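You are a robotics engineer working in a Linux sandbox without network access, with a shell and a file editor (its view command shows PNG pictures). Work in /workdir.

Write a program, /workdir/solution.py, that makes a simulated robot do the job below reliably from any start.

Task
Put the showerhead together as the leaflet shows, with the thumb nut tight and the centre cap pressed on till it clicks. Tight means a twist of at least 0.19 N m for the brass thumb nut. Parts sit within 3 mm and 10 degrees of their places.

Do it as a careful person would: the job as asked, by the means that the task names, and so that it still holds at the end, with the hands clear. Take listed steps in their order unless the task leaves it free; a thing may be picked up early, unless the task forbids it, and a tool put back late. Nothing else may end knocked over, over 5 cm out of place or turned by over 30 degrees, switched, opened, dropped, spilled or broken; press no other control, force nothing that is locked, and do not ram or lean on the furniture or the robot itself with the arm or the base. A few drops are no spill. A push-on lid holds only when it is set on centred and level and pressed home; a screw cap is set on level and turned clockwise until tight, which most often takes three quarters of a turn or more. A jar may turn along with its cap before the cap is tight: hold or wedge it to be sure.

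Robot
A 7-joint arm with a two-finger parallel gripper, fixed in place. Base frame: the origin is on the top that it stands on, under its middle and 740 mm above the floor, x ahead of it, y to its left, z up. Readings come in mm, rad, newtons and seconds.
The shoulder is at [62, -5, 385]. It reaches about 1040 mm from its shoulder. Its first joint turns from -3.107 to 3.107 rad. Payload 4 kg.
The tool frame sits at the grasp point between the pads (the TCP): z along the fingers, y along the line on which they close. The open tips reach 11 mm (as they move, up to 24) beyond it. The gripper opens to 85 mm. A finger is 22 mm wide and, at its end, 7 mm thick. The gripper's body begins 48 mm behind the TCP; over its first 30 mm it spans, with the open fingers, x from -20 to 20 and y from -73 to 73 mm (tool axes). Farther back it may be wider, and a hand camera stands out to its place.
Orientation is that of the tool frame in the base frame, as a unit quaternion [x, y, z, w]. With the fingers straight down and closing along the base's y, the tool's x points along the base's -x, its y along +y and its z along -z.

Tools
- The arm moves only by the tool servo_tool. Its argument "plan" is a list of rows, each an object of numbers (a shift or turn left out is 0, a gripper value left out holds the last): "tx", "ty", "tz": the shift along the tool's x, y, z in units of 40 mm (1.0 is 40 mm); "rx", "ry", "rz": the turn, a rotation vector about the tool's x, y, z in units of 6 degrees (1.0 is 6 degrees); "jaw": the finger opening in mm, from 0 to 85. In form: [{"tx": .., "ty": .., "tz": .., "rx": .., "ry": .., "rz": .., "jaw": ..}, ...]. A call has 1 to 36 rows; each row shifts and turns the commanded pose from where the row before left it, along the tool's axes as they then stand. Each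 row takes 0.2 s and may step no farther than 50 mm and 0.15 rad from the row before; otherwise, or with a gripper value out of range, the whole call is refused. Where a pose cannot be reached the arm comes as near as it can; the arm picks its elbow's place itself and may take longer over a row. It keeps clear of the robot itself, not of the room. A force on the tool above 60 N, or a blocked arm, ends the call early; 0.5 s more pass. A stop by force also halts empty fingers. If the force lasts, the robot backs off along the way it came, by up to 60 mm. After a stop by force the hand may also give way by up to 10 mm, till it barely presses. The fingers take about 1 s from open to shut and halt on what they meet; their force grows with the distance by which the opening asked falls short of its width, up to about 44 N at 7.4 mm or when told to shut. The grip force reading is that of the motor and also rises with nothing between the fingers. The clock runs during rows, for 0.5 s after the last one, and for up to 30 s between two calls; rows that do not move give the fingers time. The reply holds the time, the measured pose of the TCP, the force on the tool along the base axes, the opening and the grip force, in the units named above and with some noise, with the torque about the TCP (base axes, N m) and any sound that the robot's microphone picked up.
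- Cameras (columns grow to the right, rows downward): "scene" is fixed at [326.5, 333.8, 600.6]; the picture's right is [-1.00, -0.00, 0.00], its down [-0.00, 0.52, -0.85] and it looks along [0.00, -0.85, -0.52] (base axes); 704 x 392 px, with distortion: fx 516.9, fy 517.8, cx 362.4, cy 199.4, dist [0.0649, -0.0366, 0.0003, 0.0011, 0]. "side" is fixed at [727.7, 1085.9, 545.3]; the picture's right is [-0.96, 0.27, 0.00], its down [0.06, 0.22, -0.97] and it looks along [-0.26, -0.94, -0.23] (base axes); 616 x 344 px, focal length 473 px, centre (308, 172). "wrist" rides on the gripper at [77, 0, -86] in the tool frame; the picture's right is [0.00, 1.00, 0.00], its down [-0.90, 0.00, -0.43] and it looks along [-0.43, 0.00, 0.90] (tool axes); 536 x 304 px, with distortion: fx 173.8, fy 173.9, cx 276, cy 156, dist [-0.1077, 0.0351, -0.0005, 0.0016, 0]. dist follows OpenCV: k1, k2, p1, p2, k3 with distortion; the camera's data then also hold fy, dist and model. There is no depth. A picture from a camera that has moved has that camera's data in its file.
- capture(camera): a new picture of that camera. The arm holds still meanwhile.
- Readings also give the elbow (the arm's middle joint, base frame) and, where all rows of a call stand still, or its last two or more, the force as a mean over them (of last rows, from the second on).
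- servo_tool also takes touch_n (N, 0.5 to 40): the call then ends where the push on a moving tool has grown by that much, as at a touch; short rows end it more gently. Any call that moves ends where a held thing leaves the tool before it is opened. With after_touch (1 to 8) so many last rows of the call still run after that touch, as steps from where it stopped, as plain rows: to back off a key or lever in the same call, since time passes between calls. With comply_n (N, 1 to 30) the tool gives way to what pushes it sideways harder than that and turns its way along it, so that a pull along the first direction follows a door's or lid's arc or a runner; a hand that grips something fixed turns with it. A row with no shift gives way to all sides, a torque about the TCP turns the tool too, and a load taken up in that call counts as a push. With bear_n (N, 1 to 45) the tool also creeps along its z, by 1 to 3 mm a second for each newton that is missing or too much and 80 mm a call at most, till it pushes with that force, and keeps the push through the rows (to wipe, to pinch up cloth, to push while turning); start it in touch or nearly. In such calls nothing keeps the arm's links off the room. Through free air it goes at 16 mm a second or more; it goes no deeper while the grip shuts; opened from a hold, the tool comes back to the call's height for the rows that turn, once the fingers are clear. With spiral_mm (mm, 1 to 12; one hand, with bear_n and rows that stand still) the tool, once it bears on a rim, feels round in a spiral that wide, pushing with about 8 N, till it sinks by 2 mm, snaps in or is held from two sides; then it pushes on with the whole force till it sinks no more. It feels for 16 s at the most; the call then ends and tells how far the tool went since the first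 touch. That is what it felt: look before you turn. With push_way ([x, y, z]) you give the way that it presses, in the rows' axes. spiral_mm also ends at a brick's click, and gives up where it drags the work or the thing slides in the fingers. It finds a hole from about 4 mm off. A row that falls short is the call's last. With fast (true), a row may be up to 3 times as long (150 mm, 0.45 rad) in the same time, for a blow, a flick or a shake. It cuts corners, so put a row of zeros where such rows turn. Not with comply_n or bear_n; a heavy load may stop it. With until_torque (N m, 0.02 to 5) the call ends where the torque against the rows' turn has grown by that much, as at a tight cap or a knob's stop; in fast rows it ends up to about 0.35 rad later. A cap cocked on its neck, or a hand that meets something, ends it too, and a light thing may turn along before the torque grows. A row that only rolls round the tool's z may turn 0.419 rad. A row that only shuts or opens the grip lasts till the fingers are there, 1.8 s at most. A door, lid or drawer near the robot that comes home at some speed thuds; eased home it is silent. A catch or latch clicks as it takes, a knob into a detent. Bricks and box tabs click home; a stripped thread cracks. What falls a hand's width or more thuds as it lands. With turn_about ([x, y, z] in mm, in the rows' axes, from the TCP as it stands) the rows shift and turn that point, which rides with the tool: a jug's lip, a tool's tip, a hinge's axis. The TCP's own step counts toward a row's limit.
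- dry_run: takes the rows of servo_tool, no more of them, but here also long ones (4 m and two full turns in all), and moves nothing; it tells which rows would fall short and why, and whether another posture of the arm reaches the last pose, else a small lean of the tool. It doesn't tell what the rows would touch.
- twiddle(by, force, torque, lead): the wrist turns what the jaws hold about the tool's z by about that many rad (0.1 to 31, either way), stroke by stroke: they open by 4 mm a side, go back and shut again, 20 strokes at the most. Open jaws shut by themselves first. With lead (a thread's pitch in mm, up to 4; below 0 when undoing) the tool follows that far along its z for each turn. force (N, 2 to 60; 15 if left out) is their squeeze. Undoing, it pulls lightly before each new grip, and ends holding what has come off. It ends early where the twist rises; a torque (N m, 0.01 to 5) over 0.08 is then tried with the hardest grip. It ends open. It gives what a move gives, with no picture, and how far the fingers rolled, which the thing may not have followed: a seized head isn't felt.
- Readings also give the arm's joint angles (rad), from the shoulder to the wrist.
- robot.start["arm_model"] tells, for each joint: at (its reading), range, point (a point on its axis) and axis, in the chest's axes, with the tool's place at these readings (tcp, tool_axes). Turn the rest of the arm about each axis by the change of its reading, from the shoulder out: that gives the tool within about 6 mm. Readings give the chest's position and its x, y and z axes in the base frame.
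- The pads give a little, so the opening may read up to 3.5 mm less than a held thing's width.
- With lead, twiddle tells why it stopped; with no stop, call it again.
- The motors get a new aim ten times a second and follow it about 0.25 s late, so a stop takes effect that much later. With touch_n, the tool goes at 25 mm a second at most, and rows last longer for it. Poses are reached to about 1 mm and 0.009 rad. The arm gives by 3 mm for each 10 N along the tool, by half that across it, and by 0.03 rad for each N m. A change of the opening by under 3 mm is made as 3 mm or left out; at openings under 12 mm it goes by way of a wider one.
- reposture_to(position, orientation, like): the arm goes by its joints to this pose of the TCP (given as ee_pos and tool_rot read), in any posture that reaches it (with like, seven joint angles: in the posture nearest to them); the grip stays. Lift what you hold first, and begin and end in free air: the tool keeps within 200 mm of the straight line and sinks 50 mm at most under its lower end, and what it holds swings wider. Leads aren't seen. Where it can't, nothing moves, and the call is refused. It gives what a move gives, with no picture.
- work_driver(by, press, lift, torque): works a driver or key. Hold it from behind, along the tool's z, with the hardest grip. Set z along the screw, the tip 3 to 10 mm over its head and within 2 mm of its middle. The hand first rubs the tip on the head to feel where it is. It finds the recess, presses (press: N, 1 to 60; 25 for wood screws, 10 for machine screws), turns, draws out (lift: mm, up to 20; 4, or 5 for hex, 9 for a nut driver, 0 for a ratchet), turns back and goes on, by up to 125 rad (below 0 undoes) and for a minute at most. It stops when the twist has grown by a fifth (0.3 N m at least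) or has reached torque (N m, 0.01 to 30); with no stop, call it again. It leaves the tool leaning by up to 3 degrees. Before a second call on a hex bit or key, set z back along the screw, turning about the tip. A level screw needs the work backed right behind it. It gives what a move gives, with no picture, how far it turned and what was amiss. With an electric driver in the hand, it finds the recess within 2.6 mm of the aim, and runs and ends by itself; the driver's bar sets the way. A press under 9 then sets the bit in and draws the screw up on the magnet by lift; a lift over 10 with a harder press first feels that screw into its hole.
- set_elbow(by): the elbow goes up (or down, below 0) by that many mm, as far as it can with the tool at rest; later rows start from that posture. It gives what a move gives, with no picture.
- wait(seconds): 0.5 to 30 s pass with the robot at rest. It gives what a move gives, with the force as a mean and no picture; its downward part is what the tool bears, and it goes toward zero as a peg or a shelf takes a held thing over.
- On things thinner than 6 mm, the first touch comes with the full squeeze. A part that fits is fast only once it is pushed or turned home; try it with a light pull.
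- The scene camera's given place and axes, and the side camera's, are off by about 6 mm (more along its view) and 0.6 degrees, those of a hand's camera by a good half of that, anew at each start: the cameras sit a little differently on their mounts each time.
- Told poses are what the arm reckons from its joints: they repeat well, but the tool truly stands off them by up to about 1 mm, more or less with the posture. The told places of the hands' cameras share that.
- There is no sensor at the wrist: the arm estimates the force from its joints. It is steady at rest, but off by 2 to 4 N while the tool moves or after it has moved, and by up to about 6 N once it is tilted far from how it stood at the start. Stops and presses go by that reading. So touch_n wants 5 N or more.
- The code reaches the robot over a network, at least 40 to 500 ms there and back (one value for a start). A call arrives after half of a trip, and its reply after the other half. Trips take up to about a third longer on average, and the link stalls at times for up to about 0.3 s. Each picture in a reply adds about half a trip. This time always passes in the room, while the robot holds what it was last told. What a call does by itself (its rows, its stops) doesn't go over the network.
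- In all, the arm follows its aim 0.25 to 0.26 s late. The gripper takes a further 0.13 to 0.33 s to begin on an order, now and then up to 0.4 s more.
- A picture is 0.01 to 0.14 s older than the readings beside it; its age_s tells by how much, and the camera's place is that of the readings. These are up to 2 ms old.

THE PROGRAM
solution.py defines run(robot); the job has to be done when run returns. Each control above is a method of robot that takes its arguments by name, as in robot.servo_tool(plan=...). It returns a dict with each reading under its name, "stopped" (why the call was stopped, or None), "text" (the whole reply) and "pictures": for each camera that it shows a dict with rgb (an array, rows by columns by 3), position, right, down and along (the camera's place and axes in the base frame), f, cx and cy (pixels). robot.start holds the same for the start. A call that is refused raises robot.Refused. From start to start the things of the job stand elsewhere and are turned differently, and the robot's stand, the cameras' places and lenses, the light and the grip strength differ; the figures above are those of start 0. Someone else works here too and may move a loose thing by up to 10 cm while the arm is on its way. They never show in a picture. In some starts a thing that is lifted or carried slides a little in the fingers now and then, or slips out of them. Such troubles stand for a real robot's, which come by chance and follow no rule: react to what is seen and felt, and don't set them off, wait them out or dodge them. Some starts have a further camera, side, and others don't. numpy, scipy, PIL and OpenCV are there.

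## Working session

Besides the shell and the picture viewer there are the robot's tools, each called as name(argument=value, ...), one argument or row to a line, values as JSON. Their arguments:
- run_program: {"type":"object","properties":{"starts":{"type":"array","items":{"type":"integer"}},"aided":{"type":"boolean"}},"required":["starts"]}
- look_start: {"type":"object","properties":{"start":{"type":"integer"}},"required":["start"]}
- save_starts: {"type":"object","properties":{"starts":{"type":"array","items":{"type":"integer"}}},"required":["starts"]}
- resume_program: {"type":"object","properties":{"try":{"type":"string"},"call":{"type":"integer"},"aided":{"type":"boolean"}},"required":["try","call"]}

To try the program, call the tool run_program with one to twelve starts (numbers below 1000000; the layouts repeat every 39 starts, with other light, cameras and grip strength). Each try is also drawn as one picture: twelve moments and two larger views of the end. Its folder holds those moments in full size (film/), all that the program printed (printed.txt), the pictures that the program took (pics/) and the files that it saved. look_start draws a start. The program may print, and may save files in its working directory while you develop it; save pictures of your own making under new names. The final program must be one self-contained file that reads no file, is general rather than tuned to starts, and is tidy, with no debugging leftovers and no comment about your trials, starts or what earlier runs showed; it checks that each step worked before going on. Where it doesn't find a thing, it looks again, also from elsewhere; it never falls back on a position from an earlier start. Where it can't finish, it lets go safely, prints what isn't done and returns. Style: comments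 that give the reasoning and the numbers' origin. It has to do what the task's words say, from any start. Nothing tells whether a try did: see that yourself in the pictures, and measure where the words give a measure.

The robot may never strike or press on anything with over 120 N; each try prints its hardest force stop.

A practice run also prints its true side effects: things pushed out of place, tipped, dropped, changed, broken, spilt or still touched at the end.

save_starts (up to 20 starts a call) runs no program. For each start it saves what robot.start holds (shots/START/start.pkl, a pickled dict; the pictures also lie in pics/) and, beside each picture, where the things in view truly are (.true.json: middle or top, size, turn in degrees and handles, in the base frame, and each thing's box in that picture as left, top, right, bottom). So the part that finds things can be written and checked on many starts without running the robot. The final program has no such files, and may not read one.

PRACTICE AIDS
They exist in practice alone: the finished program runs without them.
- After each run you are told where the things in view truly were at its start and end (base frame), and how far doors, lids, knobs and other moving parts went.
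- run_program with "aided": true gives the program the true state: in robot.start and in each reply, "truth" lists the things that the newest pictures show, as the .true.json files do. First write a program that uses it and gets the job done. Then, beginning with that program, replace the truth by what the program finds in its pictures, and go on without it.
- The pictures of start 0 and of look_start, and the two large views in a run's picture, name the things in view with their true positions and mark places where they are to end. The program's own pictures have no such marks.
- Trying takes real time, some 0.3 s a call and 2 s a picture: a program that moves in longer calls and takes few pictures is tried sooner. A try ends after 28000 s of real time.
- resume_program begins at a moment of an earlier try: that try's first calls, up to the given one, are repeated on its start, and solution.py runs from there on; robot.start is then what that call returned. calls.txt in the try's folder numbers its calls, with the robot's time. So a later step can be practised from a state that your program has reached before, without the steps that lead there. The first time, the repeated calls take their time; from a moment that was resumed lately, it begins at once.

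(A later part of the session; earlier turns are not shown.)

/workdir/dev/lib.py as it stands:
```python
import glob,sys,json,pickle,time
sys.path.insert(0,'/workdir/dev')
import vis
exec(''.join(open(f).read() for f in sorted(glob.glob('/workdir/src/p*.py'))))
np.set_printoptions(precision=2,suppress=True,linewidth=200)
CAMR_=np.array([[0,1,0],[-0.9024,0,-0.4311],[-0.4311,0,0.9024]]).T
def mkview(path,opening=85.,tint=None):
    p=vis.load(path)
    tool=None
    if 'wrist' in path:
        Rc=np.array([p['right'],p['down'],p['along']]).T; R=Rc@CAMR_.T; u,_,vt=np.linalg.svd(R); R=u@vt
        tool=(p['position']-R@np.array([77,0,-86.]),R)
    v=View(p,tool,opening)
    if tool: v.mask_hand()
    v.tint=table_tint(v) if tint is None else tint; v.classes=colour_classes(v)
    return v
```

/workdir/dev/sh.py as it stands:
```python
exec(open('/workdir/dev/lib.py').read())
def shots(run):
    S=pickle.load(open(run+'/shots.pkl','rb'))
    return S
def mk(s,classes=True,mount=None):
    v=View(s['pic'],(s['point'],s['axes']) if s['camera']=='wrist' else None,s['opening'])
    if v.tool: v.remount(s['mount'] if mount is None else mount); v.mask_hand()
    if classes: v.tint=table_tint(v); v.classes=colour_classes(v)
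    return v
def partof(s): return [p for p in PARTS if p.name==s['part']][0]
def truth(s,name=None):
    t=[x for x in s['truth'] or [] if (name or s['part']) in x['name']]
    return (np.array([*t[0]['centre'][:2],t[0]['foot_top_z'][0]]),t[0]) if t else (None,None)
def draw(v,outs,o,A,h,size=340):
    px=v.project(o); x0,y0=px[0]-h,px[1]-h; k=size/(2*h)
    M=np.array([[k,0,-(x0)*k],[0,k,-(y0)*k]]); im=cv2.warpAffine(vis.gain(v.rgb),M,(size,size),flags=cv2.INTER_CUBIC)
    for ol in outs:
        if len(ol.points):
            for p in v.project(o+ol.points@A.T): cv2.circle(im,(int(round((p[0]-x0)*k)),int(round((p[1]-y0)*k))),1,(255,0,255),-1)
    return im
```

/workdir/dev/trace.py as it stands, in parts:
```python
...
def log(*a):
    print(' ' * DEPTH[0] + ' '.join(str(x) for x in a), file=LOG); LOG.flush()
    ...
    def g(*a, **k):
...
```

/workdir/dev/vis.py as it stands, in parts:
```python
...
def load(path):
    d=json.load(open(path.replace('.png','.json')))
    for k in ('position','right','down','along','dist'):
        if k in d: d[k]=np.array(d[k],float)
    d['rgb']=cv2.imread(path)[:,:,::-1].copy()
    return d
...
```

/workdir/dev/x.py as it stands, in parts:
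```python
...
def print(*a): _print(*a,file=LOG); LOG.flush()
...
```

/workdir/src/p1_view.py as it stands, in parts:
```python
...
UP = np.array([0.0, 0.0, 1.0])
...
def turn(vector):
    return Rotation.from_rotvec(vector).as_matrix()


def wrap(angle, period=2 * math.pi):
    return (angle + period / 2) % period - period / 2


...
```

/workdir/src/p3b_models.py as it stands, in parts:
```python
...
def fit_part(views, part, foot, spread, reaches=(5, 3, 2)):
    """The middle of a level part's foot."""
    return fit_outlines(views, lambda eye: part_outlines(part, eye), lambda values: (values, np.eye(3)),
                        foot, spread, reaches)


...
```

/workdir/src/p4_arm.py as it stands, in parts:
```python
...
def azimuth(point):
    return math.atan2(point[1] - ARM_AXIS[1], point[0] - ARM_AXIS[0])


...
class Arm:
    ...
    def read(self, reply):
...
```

```bash
cd /workdir; cat > dev/f.sh <<'EOF'
# usage: f.sh run from-pattern nlines
grep -v "< spot \[\]" /workdir/runs/$1/log.txt | sed -n "/$2/,\$p" | head -${3:-60} | sed -E 's/ +/ /g; s/\[ /[/g' | cut -c1-${4:-200}
EOF
sh dev/f.sh 020_start0 "> screw_down" 200 | grep -E "torque|<|>|shot|heard|stopped|touch"; echo; sh dev/f.sh 020_start13 "> fit seal" 50
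```

```text
 > screw_down 
 #209 t290 servo10 [212.4 -424. 99.9] F [2. 0.5 0.2] Tz -0.05 w 26.0 g 21.2 J3 -0.74 J7 0.99 e635 {'until_torque': 0.2} ['stopped in row 2: the torque grew by the amount asked']
 #214 t303 servo36 [211.2 -424.5 99.6] F [0.2 -2.4 0.1] Tz -0.06 w 25.6 g 43.9 J3 0.11 J7 -1.49 e683 {'until_torque': 0.3} 
 #215 t305 servo3 [211.2 -424.3 99.5] F [0.1 -1.7 0.3] Tz -0.17 w 25.2 g 43.9 J3 0.19 J7 -1.68 e682 {'until_torque': 0.3} 
 #221 t315 servo10 [212.7 -424.6 99.8] F [2.1 0.9 -0.1] Tz -0.08 w 25.2 g 18.9 J3 -0.42 J7 0.22 e669 {'until_torque': 0.2} ['stopped in row 4: the torque grew by the amount asked']
 #226 t330 servo36 [212.2 -424.3 99.2] F [1.5 -2.1 1.2] Tz -0.22 w 25.6 g 44.1 J3 0.17 J7 -1.41 e682 {'until_torque': 0.3} 
 #227 t331 servo3 [212.2 -424.3 99.2] F [0.9 -2.7 0.7] Tz 0.0 w 25.6 g 44.0 J3 0.25 J7 -1.61 e679 {'until_torque': 0.3} 
 #233 t343 servo10 [211.3 -424.3 99.1] F [-0.9 -1.4 -0.8] Tz -0.07 w 26.0 g 21.1 J3 0.31 J7 -1.53 e678 {'until_torque': 0.2} 
 #239 t355 servo10 [211.8 -424.4 99. ] F [1.4 -0.3 0.3] Tz -0.19 w 25.2 g 20.7 J3 0.31 J7 -1.53 e678 {'until_torque': 0.2} 
 #245 t367 servo10 [212.3 -424.2 98.9] F [0.5 -1.6 -0.4] Tz -0.11 w 25.2 g 19.1 J3 0.30 J7 -1.53 e678 {'until_torque': 0.2} 
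 #251 t380 servo10 [211.4 -424.4 98.6] F [-1.1 -1.5 -0.1] Tz -0.15 w 26.0 g 20.8 J3 0.30 J7 -1.55 e678 {'until_torque': 0.2} 
 #257 t394 servo10 [211.7 -424.2 98.6] F [0.3 -1.9 1. ] Tz -0.07 w 25.6 g 20.9 J3 0.29 J7 -1.55 e678 {'until_torque': 0.2} 
 #263 t406 servo10 [211.6 -424.2 98.6] F [-0.2 -1.4 -0.5] Tz -0.06 w 25.2 g 20.1 J3 0.31 J7 -1.53 e678 {'until_torque': 0.2} 
 #269 t418 servo10 [211.5 -424.4 98.6] F [-2.2 -1.8 0.1] Tz -0.14 w 25.6 g 20.8 J3 0.29 J7 -1.56 e678 {'until_torque': 0.2} 
 #275 t431 servo10 [212.2 -423.6 98.8] F [-0.4 0.8 0.9] Tz -0.25 w 25.2 g 19.1 J3 -0.03 J7 -0.68 e682 {'until_torque': 0.2} ['stopped in row 8: the torque grew by the amount asked']
 #280 t441 servo36 [212.7 -424.2 101. ] F [0.4 0.1 0.5] Tz -0.13 w 25.2 g 44.0 J3 -0.63 J7 1.09 e650 {'until_torque': 0.3} ['stopped in row 3: the torque grew by the amount asked']
 #285 t447 servo36 [212.7 -423.5 99.9] F [0.9 0.1 0.4] Tz -0.19 w 25.2 g 44.3 J3 -0.63 J7 1.11 e650 {'until_torque': 0.3} ['stopped in row 3: the torque grew by the amount asked']
 < screw_down True
 > feel_top thumb nut 
 #289 t453 servo8 [211.9 -424.2 105.9] F [0.7 0.3 0.7] Tz -0.17 w 13.2 g 0.1 J3 -0.54 J7 0.80 e663 {'touch_n': 10.0} ['stopped in row 8: touch']
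 < feel_top 81.51
> fit centre cap 
 > pick centre cap [] 
 > locate centre cap 
 < spot [[0.99,[200. -317.5 9.1]],[0.37,[220. -497.5 9.1]],[0.36,[-182.5 -562.5 9.1]],[0.34,[-30. -482.5 9.1]]]
 < spot [[0.60,[392.5 -677.5 9.1]]]
 < spot [[0.75,[180. -352.5 9.1]],[0.53,[172.5 -590. 9.1]],[0.52,[375. -745. 9.1]],[0.34,[135. -582.5 9.1]]]
 < spot [[0.97,[202.5 -300. 9.1]],[0.33,[-310. -482.5 9.1]],[0.29,[212.5 -385. 9.1]]]
 #293 shot51 wrist truth [202. -302. 0.] yaw -97.0 tilt 0
 < spot [[0.99,[201.5 -301. 9.1]]]
 #295 shot52 wrist truth [202. -302. 0.] yaw -97.0 tilt 0
 < spot [[1.00,[202. -302. 9.1]]]
 < fit_part Fit([202.03 -302.44 -0. ],0.69,0.18)
 < locate [[202.03 -302.44 -0. ],[view,view]]
 < choose_grip P([202.03 -302.44 27.04],-50,0)
 #298 shot53 wrist truth [202. -302. 0.] yaw -97.0 tilt 0
 < fit_part Fit([202.98 -303.52 -0. ],0.56,0.10)
 #300 t466 servo5 [202. -303. 26.5] F [-0.5 1.3 1.5] Tz -0.13 w 37.2 g 0.0 J3 -0.02 J7 -0.34 e650 {'touch_n': 8.0} 
 > see_held 
 #303 shot54 wrist truth [202. -302. 0.] yaw -97.0 tilt 0 inhand [-1.15 -0.89 -0. ]
 < fit_part Fit([203.75 -303.51 0. ],0.48,0.25)
 < see_held [[1.5 -1.25 26.7 ],0.48]
 > bring 
 < placing_yaw 5.06
 > see_held 
 #307 shot55 wrist truth [212. -352. 95.] yaw -117.0 tilt 0 inhand [-0.88 -0.55 -0.4 ]
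 < fit_part Fit([211.28 -353.56 94.6 ],0.52,0.48)
 < see_held [[0.7 0.66 26.7 ],0.52]
 < bring 5.06
 > lower 5.06 
 #309 t476 servo5 [211. -422.7 115.4] F [0.7 0.8 1.6] Tz -0.01 w 23.2 g 34.0 J3 -0.29 J7 -0.33 e687 {'touch_n': 8.0} ['stopped in row 4: touch']
 < foot_height 88.70
 #310 t479 servo10 [212.3 -424.9 109.5] F [0.2 0. 1.8] Tz -0.15 w 23.2 g 34.2 J3 -0.28 J7 -0.33 e683 {'bear_n': 12.0, 'spiral_mm': 4.0} ['the tool went since the first touch: [0.8, -1.9, -5.9]', 'hear
 < foot_height 82.80
 > press_cap 
 #311 t481 servo8 [212.3 -424.8 109.5] F [0. 0.2 1. ] Tz -0.15 w 23.2 g 33.8 J3 -0.28 J7 -0.33 e683 {'touch_n': 22.0} ['stopped in row 7: touch']
 < press_cap False
 > release 
 > feel_top centre cap 
 #316 t489 servo5 [211.4 -424. 120.2] F [1. 1.6 2.4] Tz -0.03 w 0.0 g 35.1 J3 -0.64 J7 0.75 e664 {'touch_n': 10.0} ['stopped in row 4: touch']
 < feel_top 96.06
> let_go 
#320 shot56 wrist truth [212. -424. 83.] yaw -116.0 tilt 0

> fit seal 
 > pick seal [] 
 > locate seal 
 #39 shot12 scene truth [383. 323. 16.] yaw -14.0 tilt 0
 #40 shot13 side truth [383. 323. 16.] yaw -14.0 tilt 0
 #41 t68 servo4 [562.5 268.9 290.1] F [0.6 2.2 0.8] Tz -0.02 w 0.0 g 17.1 J3 -2.25 J7 0.92 e661 
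 #42 t71 servo10 [455. -83.5 290.2] F [1.8 0.3 0.5] Tz -0.12 w 85.2 g 0.0 J3 -1.88 J7 0.72 e717 
 #43 shot14 wrist truth [383. 323. 16.] yaw -14.0 tilt 0
 #44 shot15 scene truth [383. 323. 16.] yaw -14.0 tilt 0
 #45 shot16 side truth [383. 323. 16.] yaw -14.0 tilt 0
 #46 shot17 wrist truth [383. 323. 16.] yaw -14.0 tilt 0
 #47 t76 servo7 [428.4 163.4 289.5] F [0.9 0.9 0.8] Tz -0.17 w 85.2 g 0.0 J3 -1.97 J7 0.66 e730 
 #48 shot18 wrist truth [383. 323. 16.] yaw -14.0 tilt 0
 #49 shot19 scene truth [383. 323. 16.] yaw -14.0 tilt 0
 #50 shot20 side truth [383. 323. 16.] yaw -14.0 tilt 0
 #51 shot21 wrist truth [383. 323. 16.] yaw -14.0 tilt 0
 #52 t82 servo12 [189.1 300.5 289.5] F [0.6 1.9 0.8] Tz -0.24 w 85.2 g 0.1 J3 -3.05 J7 0.08 e797 ["out of reach, approached as far as the arm can: row 8 (row 8: the arm would meet the robot's body; sh
 #53 t84 servo2 [189.4 302. 289.5] F [0.5 1.9 1. ] Tz -0.27 w 85.2 g 0.1 J3 -3.05 J7 0.08 e797 
 #54 t85 servo5 [186.1 303.7 289.5] F [0.9 1. 0.6] Tz -0.17 w 85.2 g 0.0 J3 -3.05 J7 0.08 e797 ["out of reach, approached as far as the arm can: row 1 (row 1: the arm would meet the robot's body; shor
 #55 t86 servo2 [186.2 303.6 289.4] F [0.9 1.1 0.6] Tz -0.16 w 85.2 g 0.0 J3 -3.05 J7 0.08 e797 
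 #56 t87 servo5 [186.2 303.6 289.4] F [0.9 1.1 0.6] Tz -0.17 w 85.2 g 0.1 J3 -3.05 J7 0.08 e797 ["out of reach, approached as far as the arm can: row 1 (row 1: the arm would meet the robot's body; sho
 #57 t88 servo2 [186.2 303.6 289.4] F [0.9 1. 0.6] Tz -0.17 w 85.2 g 0.1 J3 -3.05 J7 0.08 e797 
 ! locate Miss('the arm does not reach its pose')
 ! pick Miss('the arm does not reach its pose')
 > let_go 
 #58 t89 servo1 [186.2 303.6 289.4] F [0.9 1. 0.6] Tz -0.17 w 85.2 g 0.0 J3 -3.05 J7 0.08 e797 
 > pick seal [] 
 > locate seal 
 #59 shot22 scene truth [383. 323. 16.] yaw -14.0 tilt 0
 #60 shot23 side truth [383. 323. 16.] yaw -14.0 tilt 0
 #61 t94 servo12 [455.5 -84.2 289.4] F [-0.2 1.5 -0.3] Tz -0.27 w 85.2 g 0.1 J3 -2.21 J7 0.51 e751 
 #62 shot24 wrist truth [383. 323. 16.] yaw -14.0 tilt 0
 #63 shot25 scene truth [383. 323. 16.] yaw -14.0 tilt 0
 #64 shot26 side truth [383. 323. 16.] yaw -14.0 tilt 0
 #65 shot27 wrist truth [383. 323. 16.] yaw -14.0 tilt 0
 #66 t98 servo7 [429.3 165.3 289.4] F [1.1 0.7 -0.3] Tz -0.1 w 85.2 g 0.1 J3 -2.39 J7 0.40 e762 
 #67 shot28 wrist truth [383. 323. 16.] yaw -14.0 tilt 0
 #68 shot29 scene truth [383. 323. 16.] yaw -14.0 tilt 0
 #69 shot30 side truth [383. 323. 16.] yaw -14.0 tilt 0
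 #70 shot31 wrist truth [383. 323. 16.] yaw -14.0 tilt 0
 #71 t103 servo12 [191.1 301.7 289.3] F [1.8 1.4 0.8] Tz -0.02 w 85.2 g 0.2 J3 -3.05 J7 0.09 e797 ["out of reach, approached as far as the arm can: row 8 (row 8: the arm would meet the robot's body; s
 #72 t104 servo2 [191.6 301.4 289.3] F [1.9 1.4 0.7] Tz -0.02 w 85.2 g 0.1 J3 -3.05 J7 0.09 e797 
 #73 t105 servo6 [191.6 301.4 289.3] F [1.8 1.4 0.7] Tz -0.01 w 85.2 g 0.1 J3 -3.05 J7 0.09 e797 ["out of reach, approached as far as the arm can: row 1 (row 1: the arm would meet the robot's body; sh
 #74 t106 servo2 [191.6 301.4 289.3] F [1.8 1.4 0.7] Tz -0.01 w 85.2 g 0.2 J3 -3.05 J7 0.09 e797 
 #75 t107 servo6 [191.6 301.4 289.3] F [1.9 1.4 0.7] Tz -0.01 w 85.2 g 0.0 J3 -3.05 J7 0.09 e797 ["out of reach, approached as far as the arm can: row 1 (row 1: the arm would meet the robot's body; sh
 #76 t108 servo2 [191.6 301.4 289.3] F [1.9 1.4 0.7] Tz -0.01 w 85.2 g 0.2 J3 -3.05 J7 0.09 e797 
 ! locate Miss('the arm does not reach its pose')
 ! pick Miss('the arm does not reach its pose')
 > let_go 
 #77 t109 servo1 [191.6 301.4 289.3] F [1.9 1.4 0.7] Tz -0.01 w 85.2 g 0.0 J3 -3.05 J7 0.09 e797 
```

```bash
cd /workdir; sh dev/f.sh 020_start9 "> fit nozzle" 75; echo;  sh dev/f.sh 020_start14 "> fit spray" 60 | tail -42; grep -h "inhand" runs/020_start*/log.txt | sed -E 's/ +/ /g' | awk 'NR%1==0' | cut -c1-110
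```

```text
> fit nozzle mat 
 > pick nozzle mat [] 
 > locate nozzle mat 
 < spot [[1.00,[447.5 -545. 22.8]]]
 < spot [[0.75,[435. -537.5 22.8]]]
 < spot [[0.97,[435. -535. 22.8]]]
 < spot [[0.48,[437.5 -537.5 22.8]]]
 #115 t167 servo4 [281.3 -355.8 290.1] F [0.4 0.6 -0.9] Tz -0.26 w 29.9 g 0.1 J3 -1.01 J7 0.66 e735 
 #116 t169 servo9 [449.4 -548. 288.9] F [1.6 -0.1 -0.6] Tz -0.02 w 85.2 g 0.0 J3 -0.57 J7 -0.20 e614 
 #117 shot27 wrist truth [441. -542. 20.] yaw 177.0 tilt 0
 < spot [[1.00,[441.5 -545. 22.8]]]
 #118 t170 servo4 [433.8 -534.1 149.7] F [1.3 -1.3 -0.4] Tz -0.16 w 85.2 g 0.1 J3 -0.55 J7 -0.26 e569 
 #119 shot28 wrist truth [441. -542. 20.] yaw 177.0 tilt 0
 < spot [[1.00,[440.5 -544.5 22.8]]]
 < fit_part Fit([439.61 -541.08 0. ],0.30,0.38)
 < fit_part Fit([441.04 -544.09 20. ],1.00,0.09)
 < locate [[441.04 -544.09 20. ],[view,view]]
 < choose_grip P([441.04 -544.09 39.93],-75,0)
 #120 t172 servo3 [440.5 -544.3 149.9] F [1.1 0.3 -0.1] Tz -0.12 w 70.4 g 0.0 J3 -0.46 J7 -0.55 e561 
 #121 t173 servo2 [442. -544.3 84.5] F [2.3 1. -0.5] Tz -0.19 w 70.4 g 0.1 J3 -0.46 J7 -0.58 e528 
 #122 shot29 wrist truth [441. -542. 20.] yaw 177.0 tilt 0
 < fit_part Fit([440.73 -544.07 20. ],1.00,0.17)
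 < quarter_heading [-0.03,0.89]
 #123 t174 servo3 [440.4 -544.3 51.4] F [1.8 0.8 -0.6] Tz -0.07 w 70.4 g 0.1 J3 -0.45 J7 -0.58 e509 
 #124 t175 servo3 [440.9 -544.1 39.5] F [0.6 0.3 -0.3] Tz -0.06 w 70.4 g 0.0 J3 -0.44 J7 -0.58 e502 {'touch_n': 8.0} 
 #125 t177 servo3 [440.9 -544.1 39.5] F [0.6 0.2 -0.2] Tz -0.06 w 57.1 g 12.0 J3 -0.44 J7 -0.58 e502 
 > see_held 
 #126 shot30 wrist truth [441. -542. 19.] yaw 177.0 tilt 2 inhand [-1.95 -0.62 1.01]
 < fit_part Fit([439.74 -543.79 20. ],0.93,0.25)
 < see_held [[-0.54 1.06 19.5 ],0.93]
 #127 t179 servo3 [440.5 -543.7 59.4] F [0.5 -0.3 -0.8] Tz -0.16 w 57.1 g 12.5 J3 -0.44 J7 -0.58 e515 
 > bring 
 < placing_yaw 11.47
 #128 t180 servo2 [440.2 -543.8 114.3] F [0.4 0.1 -1.2] Tz -0.15 w 57.1 g 11.5 J3 -0.48 J7 -0.58 e545 
 #129 t181 servo7 [367.6 -376.9 115.2] F [0.5 0.6 0.2] Tz -0.08 w 50.8 g 0.0 J3 -0.48 J7 -0.75 e660 ['stopped in row 6: the held thing left the tool']
 ! bring Miss('the arm was stopped (stopped in row 6: the held thing left the tool; the commanded pose is now the measured one)')
 > let_go 
 > release 
 #130 t183 servo3 [368. -376.7 115. ] F [1.9 -0.1 -0.5] Tz -0.05 w 60.9 g 0.0 J3 -0.48 J7 -0.75 e660 
 #131 t184 servo3 [367.5 -377.5 130.5] F [0.2 0. -0.6] Tz -0.11 w 60.9 g 0.0 J3 -0.50 J7 -0.73 e668 
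 #132 t185 servo1 [367.6 -376.9 124.9] F [1.8 -0.1 -1.1] Tz -0.09 w 60.9 g 0.1 J3 -0.49 J7 -0.73 e665 
 #133 t185 servo1 [367.8 -377.2 150.2] F [0.6 0.2 -0.6] Tz -0.17 w 60.9 g 0.2 J3 -0.52 J7 -0.71 e679 
 > pick nozzle mat [4.97] 
 > locate nozzle mat 
 < spot [[1.00,[447.5 -545. 22.8]]]
 < spot [[0.75,[435. -537.5 22.8]]]
 < spot [[0.97,[435. -535. 22.8]]]
 < spot [[0.48,[437.5 -537.5 22.8]]]
 #134 t187 servo4 [367.5 -377.2 290.9] F [1.1 1.1 0.3] Tz -0.21 w 60.9 g 0.0 J3 -0.64 J7 -0.59 e732 
 #135 t189 servo5 [449.5 -548.1 289.6] F [1.1 0.5 -0.6] Tz -0.19 w 85.2 g 0.0 J3 -0.60 J7 -0.20 e614 
 #136 shot31 wrist truth [383. -421. 0.] yaw 179.0 tilt 0
 < spot [[0.95,[389. -434. 22.8]]]
 #137 t191 servo5 [380.6 -423.5 150.6] F [1.5 0.6 -0.1] Tz -0.06 w 85.2 g 0.0 J3 -0.57 J7 -0.44 e652 
 #138 shot32 wrist truth [383. -421. 0.] yaw 179.0 tilt 0
 < spot [[0.94,[386.5 -429. 22.8]]]
 < fit_part Fit([383.23 -423.01 -0. ],1.00,0.11)
 < fit_part Fit([385.9 -425.49 20. ],0.32,0.36)
 < locate [[383.23 -423.01 -0. ],[view,view]]
 < choose_grip P([389.14 -421.97 20.23],10,0)
 #139 t193 servo9 [388.8 -422.2 150. ] F [1.7 0.2 -1.2] Tz 0.01 w 70.4 g 0.0 J3 -0.83 J7 0.49 e619 
 #140 t194 servo3 [389.5 -421.7 65. ] F [2.1 1.2 -0.5] Tz -0.16 w 70.4 g 0.0 J3 -0.74 J7 0.42 e572 
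 #141 shot33 wrist truth [383. -421. 0.] yaw 179.0 tilt 0
 < fit_part Fit([383.29 -422.98 -0. ],1.00,0.17)
 < quarter_heading [-0.01,0.86]
 #142 t196 servo3 [389.4 -421.7 32.3] F [1.3 1.6 -0.8] Tz 0.02 w 70.4 g 0.0 J3 -0.70 J7 0.40 e552 
 #143 t197 servo3 [389.7 -422.3 19.4] F [2.1 -0.4 -0.3] Tz -0.02 w 70.4 g 0.0 J3 -0.68 J7 0.40 e543 {'touch_n': 8.0} 
 #144 t198 servo1 [389.6 -422.1 21.4] F [1. 1.2 -0.1] Tz -0.1 w 70.4 g 0.0 J3 -0.68 J7 0.40 e545 
 #145 t199 servo3 [390.4 -422.9 24.7] F [1.6 0.4 5. ] Tz -0.17 w 52.4 g 4.2 J3 -0.69 J7 0.41 e546 
 ! pick Miss('the nozzle mat is not between the fingers')
 > let_go 
 > release 
 #146 t201 servo3 [390.3 -422.8 24.9] F [2.7 1. -0.7] Tz -0.17 w 62.7 g 0.0 J3 -0.69 J7 0.41 e547 
 #147 t202 servo3 [389.5 -422.4 36.3] F [0.8 0.5 -0.9] Tz -0.23 w 62.7 g 0.0 J3 -0.69 J7 0.41 e555 
 #148 t204 servo4 [389. -422.3 124.4] F [2.7 0. -1.3] Tz -0.08 w 62.7 g 0.0 J3 -0.79 J7 0.48 e607 
 #149 t204 servo1 [389.1 -421.4 149.5] F [1.1 0.7 -0.9] Tz -0.12 w 62.4 g 0.1 J3 -0.81 J7 0.50 e621 

 #96 t159 servo2 [612. -3.4 72. ] F [0.8 -1.3 0.6] Tz 0.03 w 71.3 g 0.0 J3 0.38 J7 -0.25 e611 
 #97 shot24 wrist truth [613. -4. 0.] yaw -109.0 tilt 0
 < fit_part Fit([612.3 -3.79 -0. ],0.89,0.15)
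 #98 t160 servo2 [611.6 -2.9 55.8] F [0.9 -2.7 -0.3] Tz 0.03 w 71.3 g 0.1 J3 0.36 J7 -0.24 e601 
 #99 t162 servo6 [611.9 -3.6 27.2] F [-0.8 -1.4 0.2] Tz -0.01 w 71.3 g 0.1 J3 0.34 J7 -0.23 e582 {'touch_n': 8.0} 
 #100 t165 servo3 [612.2 -3.3 27.6] F [-0.9 -2.2 0. ] Tz 0.0 w 57.5 g 19.9 J3 0.34 J7 -0.23 e582 
 > see_held 
 #101 shot25 wrist truth [613. -4. 0.] yaw -109.0 tilt 0 inhand [0.73 0.22 0.4 ]
 < fit_part Fit([612.95 -4.15 0.39],0.87,0.36)
 < see_held [[1.14 0.37 27.2 ],0.87]
 #102 t166 servo3 [612.3 -2.8 47.3] F [0.5 -2.4 0.3] Tz -0.08 w 57.5 g 19.8 J3 0.35 J7 -0.24 e596 
 > bring 
 < placing_yaw 0.17
 #103 t168 servo2 [611.9 -3.7 122.5] F [1.1 -2.3 -1. ] Tz 0.06 w 57.5 g 20.1 J3 0.40 J7 -0.28 e641 
 #104 t170 servo7 [528.5 100.8 122.9] F [1. -0.7 -1.4] Tz -0.05 w 57.5 g 20.2 J3 0.19 J7 0.16 e685 
 > see_held 
 #105 shot26 wrist truth [529. 101. 95.] yaw -64.0 tilt 0 inhand [0.05 -0.12 0.7 ]
 < fit_part Fit([529.67 101.47 95.7 ],0.45,0.57)
 < see_held [[1.16 -0.47 27.21],0.45]
 #106 t171 servo2 [598.3 99.6 122.2] F [-0.6 -1.5 1. ] Tz 0.04 w 57.5 g 20.2 J3 0.21 J7 0.17 e651 
 < bring 0.17
 > lower 0.17 
 #107 t175 servo15 [599.6 100.5 79.7] F [0.1 -2. -0.5] Tz -0.07 w 57.5 g 19.9 J3 0.19 J7 0.18 e626 {'touch_n': 8.0} ['stopped in row 14: touch']
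 < foot_height 52.50
 #108 t193 servo10 [599.4 98.9 68. ] F [3.2 7.2 6.6] Tz -0.09 w 56.7 g 20.0 J3 0.17 J7 0.17 e620 {'bear_n': 12.0, 'spiral_mm': 4.0} ['the tool went since the first touch: [0.2, -1.1, -2.3]']
 < foot_height 40.81
 > release 
 #109 t195 servo3 [599.2 99.3 67.9] F [-0.7 -1. -0.1] Tz -0.1 w 67.2 g 0.1 J3 0.17 J7 0.17 e620 
 #110 t196 servo3 [595.1 94.3 77.8] F [0.9 1.6 -1.1] Tz -0.04 w 68.0 g 0.8 J3 0.19 J7 0.14 e627 
 #111 t197 servo2 [595.6 92.2 120.7] F [-0.5 -2.2 0.4] Tz -0.08 w 67.2 g 0.0 J3 0.21 J7 0.13 e652 
 #112 t198 servo2 [595.8 92.5 120.3] F [-0.5 -2. 0.3] Tz -0.05 w 67.2 g 0.1 J3 0.21 J7 0.13 e652 
 #113 t199 servo1 [599.3 98.7 125.4] F [-0.8 -1.8 0.1] Tz -0.06 w 67.2 g 0.0 J3 0.20 J7 0.13 e653 
 > feel_top spray chamber 
 #114 t201 servo7 [599.2 100.1 124.4] F [0.9 -1.2 -0.8] Tz -0.02 w 30.5 g 0.0 J3 -0.02 J7 0.76 e653 
 #115 t204 servo13 [600. 100.3 92.8] F [0.8 -1.4 2.6] Tz -0.05 w 30.5 g 0.6 J3 -0.02 J7 0.76 e634 {'touch_n': 10.0} ['stopped in row 12: touch']
 #116 t206 servo2 [598.5 100.2 134.3] F [-0.4 -1.2 -1.1] Tz -0.08 w 30.5 g 0.0 J3 -0.02 J7 0.76 e659 
 < feel_top 69.26
! fit Trouble('the spray chamber is not home')
> let_go 
 #117 t206 servo1 [599.1 100. 149.2] F [0.5 -0.6 0.3] Tz -0.05 w 30.5 g 0.0 J3 -0.02 J7 0.76 e666 
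#118 t208 servo6 [584.3 97.8 149.1] F [0.3 -1.4 -1.2] Tz -0.15 w 85.3 g 0.0 J3 0.17 J7 0.14 e673 
#119 shot27 wrist truth [600. 101. 43.] yaw -70.0 tilt 0
 #36 shot13 wrist truth [ 425. -519. 0.] yaw 18.0 tilt 0 inhand [ 0.39 0.18 -0. ]
 #40 shot14 wrist truth [ 264. -445. 94.] yaw -97.0 tilt 0 inhand [ 0.51 -0.47 0.9 ]
 #61 shot18 wrist truth [ 331. -506. 16.] yaw 113.0 tilt 0 inhand [ 0.4 -0.1 -0.2]
 #65 shot19 wrist truth [ 230. -491. 96.] yaw -137.0 tilt 0 inhand [ 0.59 -0.25 -1.1 ]
 #86 shot23 wrist truth [ 293. -392. 0.] yaw -45.0 tilt 0 inhand [-0.29 -0.29 0.2 ]
 #90 shot24 wrist truth [ 272. -389. 95.] yaw -120.0 tilt 0 inhand [ 0.18 -0.22 -0. ]
 #110 shot28 wrist truth [ 74. -309. 0.] yaw 171.0 tilt 0 inhand [ 0.33 -0.47 0.2 ]
 #114 shot29 wrist truth [ 162. -374. 94.] yaw -144.0 tilt 0 inhand [0.23 0.26 0.7 ]
 #134 shot33 wrist truth [ 361. -578. 20.] yaw 133.0 tilt 1 inhand [ 0.19 -0.26 0.1 ]
 #138 shot34 wrist truth [ 282. -424. 95.] yaw 101.0 tilt 1 inhand [0.77 0.15 0.5 ]
 #159 shot38 wrist truth [ 392. -650. 20.] yaw 98.0 tilt 0 inhand [0.12 0.52 0.11]
 #163 shot39 wrist truth [ 272. -387. 95.] yaw 99.0 tilt 0 inhand [-0.01 -0.09 0.19]
 #194 shot49 wrist truth [ 200. -216. 0.] yaw -126.0 tilt 0 inhand [1.46 0.1 0.09]
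 #198 shot50 wrist truth [ 212. -353. 95.] yaw -142.0 tilt 0 inhand [0.54 0.09 0.26]
 #303 shot54 wrist truth [ 202. -302. 0.] yaw -97.0 tilt 0 inhand [-1.15 -0.89 -0. ]
 #307 shot55 wrist truth [ 212. -352. 95.] yaw -117.0 tilt 0 inhand [-0.88 -0.55 -0.4 ]
 #26 shot10 wrist truth [736. 131. 0.] yaw -38.0 tilt 0 inhand [-0.79 0.01 -0.1 ]
 #30 shot11 wrist truth [593. 203. 96.] yaw 7.0 tilt 0 inhand [-0.68 0.01 -0.12]
 #27 shot10 wrist truth [410. 238. 0.] yaw -150.0 tilt 0 inhand [-0.28 -0.35 0. ]
 #31 shot11 wrist truth [626. 148. 95.] yaw 50.0 tilt 0 inhand [-0.32 0.47 0.11]
 #51 shot15 wrist truth [727. 161. 16.] yaw 143.0 tilt 2 inhand [-0.15 -0.58 -0.1 ]
 #55 shot16 wrist truth [660. 66. 95.] yaw -102.0 tilt 2 inhand [ 0.58 -0.4 0.1 ]
 #77 shot20 wrist truth [527. 285. 0.] yaw -24.0 tilt 0 inhand [-0.03 0.13 0.2 ]
 #81 shot21 wrist truth [581. 167. 94.] yaw -49.0 tilt 0 inhand [-0.21 0.63 0.7 ]
 #101 shot25 wrist truth [613. -4. 0.] yaw -109.0 tilt 0 inhand [0.73 0.22 0.4 ]
 #105 shot26 wrist truth [529. 101. 95.] yaw -64.0 tilt 0 inhand [ 0.05 -0.12 0.7 ]
 #26 shot10 wrist truth [ 204. -230. 0.] yaw -110.0 tilt 0 inhand [-1.78 1.36 0.13]
 #30 shot11 wrist truth [ 287. -289. 95.] yaw -154.0 tilt 0 inhand [-1.84 0.53 0.43]
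 #51 shot15 wrist truth [ 369. -512. 16.] yaw 157.0 tilt 0 inhand [-1.16 -0.23 -0. ]
 #55 shot16 wrist truth [ 300. -421. 96.] yaw -123.0 tilt 1 inhand [-0.38 -1.14 -0.71]
 #77 shot20 wrist truth [ 190. -482. 0.] yaw 76.0 tilt 0 inhand [-1.79 -0.41 0.2 ]
 #81 shot21 wrist truth [ 222. -319. 95.] yaw 66.0 tilt 0 inhand [-1.1 -0.65 0.5 ]
 #102 shot25 wrist truth [ 105. -177. 0.] yaw 10.0 tilt 0 inhand [-2.95 0.26 0.83]
 #106 shot26 wrist truth [ 232. -304. 94.] yaw 25.0 tilt 0 inhand [-2.86 -0.03 1.77]
 #126 shot30 wrist truth [ 441. -542. 19.] yaw 177.0 tilt 2 inhand [-1.95 -0.62 1.01]
```

```bash
cd /workdir; python3 - <<'EOF'
import pickle,numpy as np
np.set_printoptions(precision=2,suppress=True,linewidth=200)
for i in range(39):
    s=pickle.load(open(f'shots/{i}/start.pkl','rb')); print(i,np.array(s['joint angles']),s['ee_pos'],s['elbow'])
for j in s['arm_model']['joints'] if 'joints' in s['arm_model'] else s['arm_model']: print(j)
EOF
head -24 runs/020_start13/log.txt | cut -c1-150; head -20 runs/020_start9/log.txt | cut -c1-150
```

```text
0 [ 0.41  0.48  0.98  1.7  -0.43  1.2  -2.46] [476.3, -108.6, 328.3] [246.9, 72.1, 755.0]
1 [-1.01  0.33  0.07  1.62 -0.02  1.2  -2.05] [269.8, -372.5, 359.4] [126.9, -116.0, 783.9]
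2 [-2.03  0.46  0.07  1.45 -0.03  1.23 -1.04] [-171.0, -426.9, 347.0] [-27.9, -167.2, 760.9]
3 [-0.28  0.42  0.41  1.8  -0.2   0.96 -2.37] [415.6, -228.8, 276.6] [226.9, -54.1, 766.9]
4 [-1.44  0.45  0.08  1.68 -0.04  1.01 -1.61] [96.8, -449.5, 286.6] [79.1, -184.1, 763.0]
5 [-1.77  0.45  0.1   1.53 -0.04  1.17 -1.27] [-60.9, -455.1, 330.5] [19.0, -178.0, 764.1]
6 [-1.81  0.45  0.09  1.51 -0.04  1.18 -1.24] [-75.6, -453.8, 335.1] [11.9, -175.9, 764.0]
7 [-0.87  0.56  0.07  1.48 -0.04  1.1  -2.19] [369.8, -398.1, 287.0] [201.2, -175.8, 740.2]
8 [-0.27  0.45  0.46  1.52 -0.21  1.22 -2.38] [456.8, -252.8, 341.4] [239.0, -55.8, 761.8]
9 [-0.97  0.36  0.12  1.78 -0.05  0.99 -2.04] [265.0, -360.3, 296.9] [141.1, -126.9, 777.8]
10 [-1.15  0.59  0.12  1.41 -0.07  1.14 -1.86] [239.9, -487.9, 294.9] [150.9, -215.1, 735.2]
11 [-1.55  0.44  0.07  1.66 -0.03  1.04 -1.51] [50.4, -451.5, 298.3] [59.0, -179.0, 766.0]
12 [ 0.07  0.64  0.76  1.39 -0.45  1.28 -2.42] [547.0, -183.1, 318.7] [316.0, 10.1, 719.0]
13 [-2.35 -0.79 -1.4   1.71 -0.78  1.6  -2.15] [440.8, -37.5, 371.2] [265.1, 223.8, 676.0]
14 [ 0.94  0.59 -0.13  1.44  0.08  1.11  2.05] [328.0, 439.6, 284.9] [203.2, 187.0, 734.0]
15 [-1.16  0.31  0.09  1.63 -0.03  1.2  -1.89] [205.3, -396.7, 362.0] [107.0, -120.0, 784.9]
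16 [-1.7   0.43  0.04  1.53 -0.02  1.18 -1.4 ] [-11.1, -459.6, 339.5] [33.2, -172.1, 768.2]
17 [ 0.25  0.65  0.82  1.56 -0.51  1.15 -2.47] [541.0, -114.9, 275.2] [313.0, 58.1, 716.0]
18 [-1.07  0.57  0.06  1.42 -0.04  1.15 -2.  ] [290.4, -459.7, 302.5] [162.9, -201.1, 739.9]
19 [-1.3   0.48  0.02  1.54 -0.01  1.13 -1.82] [184.1, -461.9, 313.3] [107.0, -189.0, 758.2]
20 [-1.93  0.5   0.05  1.56 -0.03  1.08 -1.15] [-121.2, -443.0, 295.3] [-16.3, -188.0, 754.0]
21 [-1.06  0.32  0.07  1.57 -0.02  1.26 -2.01] [252.4, -385.8, 378.2] [119.9, -116.9, 784.0]
22 [-1.69  0.47  0.12  1.6  -0.06  1.07 -1.32] [-29.8, -459.3, 297.9] [32.1, -191.1, 759.0]
23 [-0.72  0.28  0.07  1.79 -0.02  1.08 -2.35] [341.5, -273.1, 330.5] [143.2, -80.0, 789.0]
24 [ 0.28  0.55 -0.43  1.46  0.24  1.19  2.39] [477.4, 260.3, 319.7] [269.0, 55.1, 746.1]
25 [-0.97  0.34  0.07  1.67 -0.02  1.13 -2.1 ] [285.2, -360.5, 338.2] [135.1, -119.0, 781.0]
26 [-0.69  0.58  0.11  1.43 -0.07  1.14 -2.33] [436.2, -352.9, 295.8] [233.9, -150.9, 737.1]
27 [-1.67  0.44  0.04  1.58 -0.02  1.12 -1.42] [3.0, -459.7, 317.3] [37.9, -178.8, 765.0]
28 [-1.86  0.42  0.07  1.4  -0.03  1.32 -1.21] [-95.4, -449.8, 382.7] [5.9, -162.1, 768.8]
29 [-0.34  0.63  0.45  1.36 -0.28  1.21 -2.33] [501.5, -297.3, 301.2] [294.1, -88.8, 723.0]
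30 [ 0.57  0.31 -0.21  1.77  0.07  1.07  2.34] [356.8, 266.9, 327.5] [169.0, 63.1, 786.0]
31 [-0.85  0.42  0.06  1.59 -0.03  1.13 -2.22] [347.0, -356.8, 324.2] [170.3, -134.0, 767.9]
32 [-1.78  0.46  0.09  1.55 -0.05  1.13 -1.25] [-67.3, -453.9, 318.3] [14.8, -181.9, 761.9]
33 [-1.54  0.42  0.06  1.62 -0.03  1.1  -1.54] [56.8, -452.1, 317.1] [61.0, -172.0, 769.1]
34 [ 0.47  0.51 -0.28  1.41  0.14  1.24  2.38] [455.5, 296.9, 342.7] [243.9, 86.1, 752.9]
35 [-0.1   0.47  0.55  1.54 -0.26  1.2  -2.44] [481.8, -208.0, 332.3] [252.8, -26.0, 757.9]
36 [-1.64  0.4   0.06  1.51 -0.02  1.23 -1.44] [14.3, -459.5, 358.4] [44.0, -163.9, 771.9]
37 [ 0.18  0.57  0.81  1.54 -0.43  1.22 -2.45] [517.8, -148.9, 317.5] [287.1, 34.1, 737.0]
38 [-1.29  0.38  0.06  1.64 -0.02  1.12 -1.79] [168.2, -427.9, 329.0] [99.1, -152.9, 775.1]
at
range
point
axis
slides
tcp
tool_axes
> find_body 
 #1 t10 servo28 [585.9 250.9 290.2] F [ 1.   1.1 -0.5] Tz -0.08 w 85.2 g 0.0 J3 -2.43 J7 0.36 e668  
 #2 shot0 wrist 
 > calibrate view [551.77 255.65   0.96] 
  #3 t13 servo5 [497.9 228.  130.7] F [1.9 1.4 0.6] Tz -0.25 w 85.2 g 0.0 J3 -2.52 J7 0.58 e656  
  #4 shot1 wrist 
  #5 t16 servo13 [523.2 309.1 129.7] F [ 2.4  1.3 -0.3] Tz -0.11 w 85.2 g 0.1 J3 -2.19 J7 -1.02 e578  
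  #6 shot2 wrist 
  #7 t18 servo2 [550.7 255.8 130.1] F [ 1.5  0.7 -0.2] Tz -0.09 w 85.2 g 0.1 J3 -2.18 J7 -0.89 e580  
  #8 shot3 wrist 
  #9 t21 servo13 [551.6 255.7 130.3] F [1.5 1.8 0.5] Tz -0.08 w 85.2 g 0.0 J3 -2.50 J7 0.51 e621  
  #10 shot4 wrist 
  #11 t25 servo13 [550.9 255.9 129.8] F [1.  0.5 0.8] Tz -0.01 w 85.2 g 0.1 J3 -2.63 J7 1.99 e634  
  #12 shot5 wrist 
  #13 t26 servo2 [578.8 202.7 130.4] F [0.5 1.8 0.9] Tz -0.09 w 85.2 g 0.0 J3 -2.58 J7 2.13 e628  
  #14 shot6 wrist 
 < calibrate True
> fit flow limiter 
 > pick flow limiter [] 
  > locate flow limiter 
   < spot [[0.86,[735.  115.   13.3]],[0.26,[745.  105.   13.3]]]
   < spot []
   < spot [[0.73,[725.  127.5  13.3]],[0.69,[747.5 135.   13.3]],[0.30,[737.5 125.   13.3]]]
   < spot [[0.78,[737.5 130.   13.3]]]
> find_body 
 #1 t8 servo17 [ 313.4 -374.9  290.3] F [ 0.1  0.1 -1. ] Tz -0.06 w 85.2 g 0.1 J3 -0.40 J7 -0.19 e757  
 #2 shot0 wrist 
 > calibrate view [ 279.7  -356.67    3.32] 
  #3 t10 servo5 [ 248.4 -305.1  130.1] F [0.9 0.1 0.3] Tz -0.01 w 85.2 g 0.1 J3 -0.22 J7 -0.33 e727  
  #4 shot1 wrist 
  #5 t13 servo13 [ 330.2 -325.   129.3] F [ 1.  1. -1.] Tz -0.12 w 85.2 g 0.1 J3 0.18 J7 -1.50 e710  
  #6 shot2 wrist 
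  #7 t14 servo2 [ 279.  -356.3  129.7] F [ 0.4  0.7 -0.5] Tz -0.08 w 85.2 g 0.0 J3 0.17 J7 -1.36 e712  
  #8 shot3 wrist 
  #9 t17 servo13 [ 279.  -356.5  129.7] F [ 0.9  0.9 -0.6] Tz -0.07 w 85.2 g 0.2 J3 -0.23 J7 -0.28 e709  
  #10 shot4 wrist 
  #11 t21 servo13 [ 279.  -356.7  129.8] F [ 1.7  0.2 -0.9] Tz -0.01 w 85.2 g 0.2 J3 -0.66 J7 0.88 e680  
  #12 shot5 wrist 
  #13 t22 servo2 [ 227.9 -387.6  130.1] F [0.9 0.9 0.6] Tz -0.07 w 85.2 g 0.1 J3 -0.67 J7 1.02 e678  
  #14 shot6 wrist 
 < calibrate True
> fit flow limiter 
 > pick flow limiter [] 
  > locate flow limiter 
```

```bash
cd /workdir; cat > dev/t8.py <<'EOF'
exec(open('/workdir/dev/sh.py').read())
for run in sys.argv[1:]:
    S=shots(run); print(run,S[-1]['origin'],round(math.degrees(S[-1]['yaw']),2),S[-1]['mount'][:3],np.degrees(S[-1]['mount'][3:]))
    row={}
    for s in S:
        if s['camera']!='wrist' or not s['part']: continue
        p=partof(s); T,t=truth(s)
        if T is None: continue
        kind='held' if s['stack'][-1:]==['see_held'] else 'near' if s['stack'][-1:]==['pick'] else 'low' if s['stack'][-1:]==['locate'] and s['point'][2]<200 else None
        if not kind: continue
        v=mk(s,False); f=fit_part([v],p,T,[5,5,.01]); g=fit_part([v],p,f.values,[5,5,8],(2,2))
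        yaw=math.atan2(s['axes'][0,1],-s['axes'][1,1]); e=(f.values-T)@turn(UP*yaw)
        row.setdefault(p.name[-6:].rjust(6),[]).append(f"{kind[0]}{math.degrees(wrap(yaw-azimuth(T))):4.0f}:{e[0]:4.1f},{e[1]:4.1f} z{g.values[2]-T[2]:4.1f} s{f.share:.2f}")
    for k,r in row.items(): print('  ',k,' | '.join(r[:4]))
EOF
python3 dev/t8.py runs/019_start4 runs/020_start* 2>/dev/null
```

```text
runs/019_start4 [ 318.45 -458.64    0.  ] 190.04 [ 0.24 -3.35 -0.51] [-0.3   0.2  -0.16]
   imiter l   0:-0.8, 0.3 z-21.3 s0.70 | n  77: 0.7, 1.1 z-8.8 s0.79 | h  77: 0.1, 1.6 z-5.5 s0.54 | h-114:-0.6,-0.6 z-8.9 s0.38
     seal l   0:-1.0, 0.2 z-1.9 s0.91 | n  39:-0.9, 0.8 z-1.4 s0.80 | h  39:-0.6, 1.1 z-0.1 s0.52 | h  73:-0.4, 1.5 z-1.9 s0.58
    rotor l  -0:-1.3, 0.4 z 2.1 s0.94 | n   2:-0.7, 0.3 z-3.0 s0.65 | h   2:-0.4, 0.3 z-2.4 s0.60 | h  -7:-1.0, 0.2 z-3.0 s0.53
   hamber l   0:-0.6, 1.0 z-1.0 s0.78 | n  -9: 0.3, 0.2 z-2.0 s0.52 | l   1: 0.0, 0.4 z-1.0 s0.77 | n   1: 0.3, 0.5 z-0.6 s0.94
   le mat l   0:-0.8, 0.4 z 1.3 s1.00 | n   3:-0.7, 0.4 z-0.3 s1.00 | h   3:-0.7, 0.6 z-1.0 s0.97 | h -43:-0.7,-0.6 z-1.3 s0.95
    plate l  -0:-0.7, 0.1 z 0.7 s0.99 | n   3:-0.3, 0.1 z 0.0 s0.81 | h   3:-0.6,-0.2 z-0.5 s0.78 | h -13:-0.6,-0.0 z 2.1 s0.40
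   mb nut l   0:-0.8, 0.4 z-13.7 s0.67 | n  43: 0.7, 0.9 z-10.1 s0.61 | h  43:-0.5, 1.0 z-3.4 s0.66 | h   3:-0.4, 1.7 z-5.6 s0.39
runs/020_start0 [ 211.93 -423.56    0.  ] 190.05 [ 0.96 -2.52  1.81] [-0.08  0.28 -0.03]
   imiter l  -0:-0.3, 0.4 z-9.9 s0.68 | n   4:-3.3, 1.2 z-6.1 s0.77 | l  -0:-0.6, 0.4 z-25.1 s0.70 | n  -0:-0.3, 0.3 z-8.6 s0.75
     seal l   0:-0.6, 0.4 z-1.9 s0.91 | n -38:-0.8, 0.0 z-1.6 s0.61 | h -38:-1.0,-0.4 z-1.5 s0.51 | h  81: 0.2, 0.5 z-2.2 s0.63
    rotor l  -0:-1.0,-0.2 z 1.4 s1.00 | n  64:-0.6, 0.6 z-2.2 s0.78 | h  64: 0.0, 0.8 z-2.3 s0.61 | h  -9:-0.9, 0.0 z-2.8 s0.53
   hamber l   0:-0.4, 0.1 z-1.2 s0.77 | n -28: 0.1,-0.4 z-0.9 s0.94 | h -28: 0.3,-1.1 z-1.3 s0.76 | h   5: 0.0, 0.4 z-0.5 s0.71
   le mat l  -0:-0.5,-0.4 z-0.3 s1.00 | n   2:-0.7,-0.3 z-0.8 s0.96 | h   2: 0.1, 0.3 z-1.1 s0.79 | h -29:-0.7,-0.2 z-0.4 s0.97
    plate l  -0:-0.3,-0.1 z 0.4 s0.91 | n  -2: 0.0,-0.2 z 0.2 s0.88 | h  -2: 0.4, 0.2 z 0.0 s1.00 | h  -3: 0.9,-0.4 z 0.6 s0.58
   mb nut l  -0:-3.0, 0.1 z-17.4 s0.59 | l   0:-2.9,-0.1 z-19.8 s0.61 | n   2:-0.3, 0.3 z-4.6 s0.70 | h   2:-1.0, 0.8 z-3.7 s0.57
   re cap l   0: 0.4,-0.2 z-13.5 s0.69 | n  15: 1.8,-0.2 z-2.3 s0.56 | h  15: 2.3, 1.3 z-8.8 s0.39 | h  -3: 1.7,-1.2 z-2.8 s0.44
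runs/020_start13 [550.68 250.42   0.  ] 54.93 [4.04 1.11 6.03] [-0.12 -0.01  0.08]
   imiter l   0: 0.7, 0.6 z-20.5 s0.71 | n  -0: 0.8, 0.5 z-7.7 s0.84 | h  -1: 1.0,-0.2 z-6.6 s0.56 | h  34: 0.6,-0.7 z-7.7 s0.44
runs/020_start14 [599.33 100.31   0.  ] 235.08 [ 0.97  0.42 -2.26] [-0.37  0.23  0.13]
   imiter l  -0:-0.5, 0.6 z-16.7 s0.66 | n   1:-0.4, 0.7 z-6.9 s0.95 | h   1: 0.8, 0.3 z-4.3 s0.75 | h-140: 0.8,-1.7 z-6.9 s0.62
     seal l  -0: 0.3, 0.8 z-1.4 s0.97 | n -73:-0.9, 0.0 z-1.5 s0.65 | h -74:-0.6,-0.7 z 0.7 s0.46 | h  49:-0.7, 0.9 z 0.3 s0.53
    rotor l  -0:-0.3, 0.4 z 0.7 s1.00 | n   3: 0.0, 0.3 z-3.3 s0.71 | h   3: 0.1, 0.7 z-2.2 s0.64 | h  -8:-0.4, 0.9 z-1.8 s0.82
   hamber l   0:-0.8, 0.4 z-2.2 s0.78 | n -34:-0.7,-0.2 z-0.8 s0.89 | h -34:-0.3,-0.2 z-0.7 s0.89 | h  -2: 0.5, 0.3 z-1.1 s0.68
runs/020_start9 [ 282.92 -355.3     0.  ] 190.22 [-2.33 -1.09 -3.37] [-0.23 -0.11 -0.32]
   imiter l  -0: 2.5,-1.1 z-40.7 s0.68 | n -67: 1.8, 1.1 z-9.9 s0.75 | h -67: 1.3, 0.8 z-6.0 s0.46 | h-118: 1.2, 2.8 z-7.7 s0.59
     seal l  -0: 1.8,-1.5 z-1.4 s0.96 | n -11: 1.8,-1.4 z-0.5 s0.86 | h -11: 1.4,-0.6 z-1.2 s0.61 | h  71:-0.4,-1.9 z-2.4 s0.69
    rotor l   0: 1.5,-0.9 z 0.7 s0.99 | n  25: 1.1,-1.3 z-3.4 s0.68 | h  25: 1.6,-2.2 z-2.1 s0.69 | h   3: 1.1,-1.7 z-1.9 s0.73
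   hamber l  -1: 3.6,-1.4 z-1.2 s0.74 | n  -0: 2.9,-1.3 z-0.9 s0.83 | h   1: 2.7,-0.7 z-1.0 s0.81 | h   1: 1.5,-1.1 z-1.0 s0.60
   le mat l  -0: 1.7,-1.2 z 0.8 s1.00 | n -20: 1.9,-0.8 z-0.7 s1.00 | h -20: 0.7,-1.8 z 0.6 s0.87 | l  -0: 1.7,-1.0 z-1.1 s1.00
```

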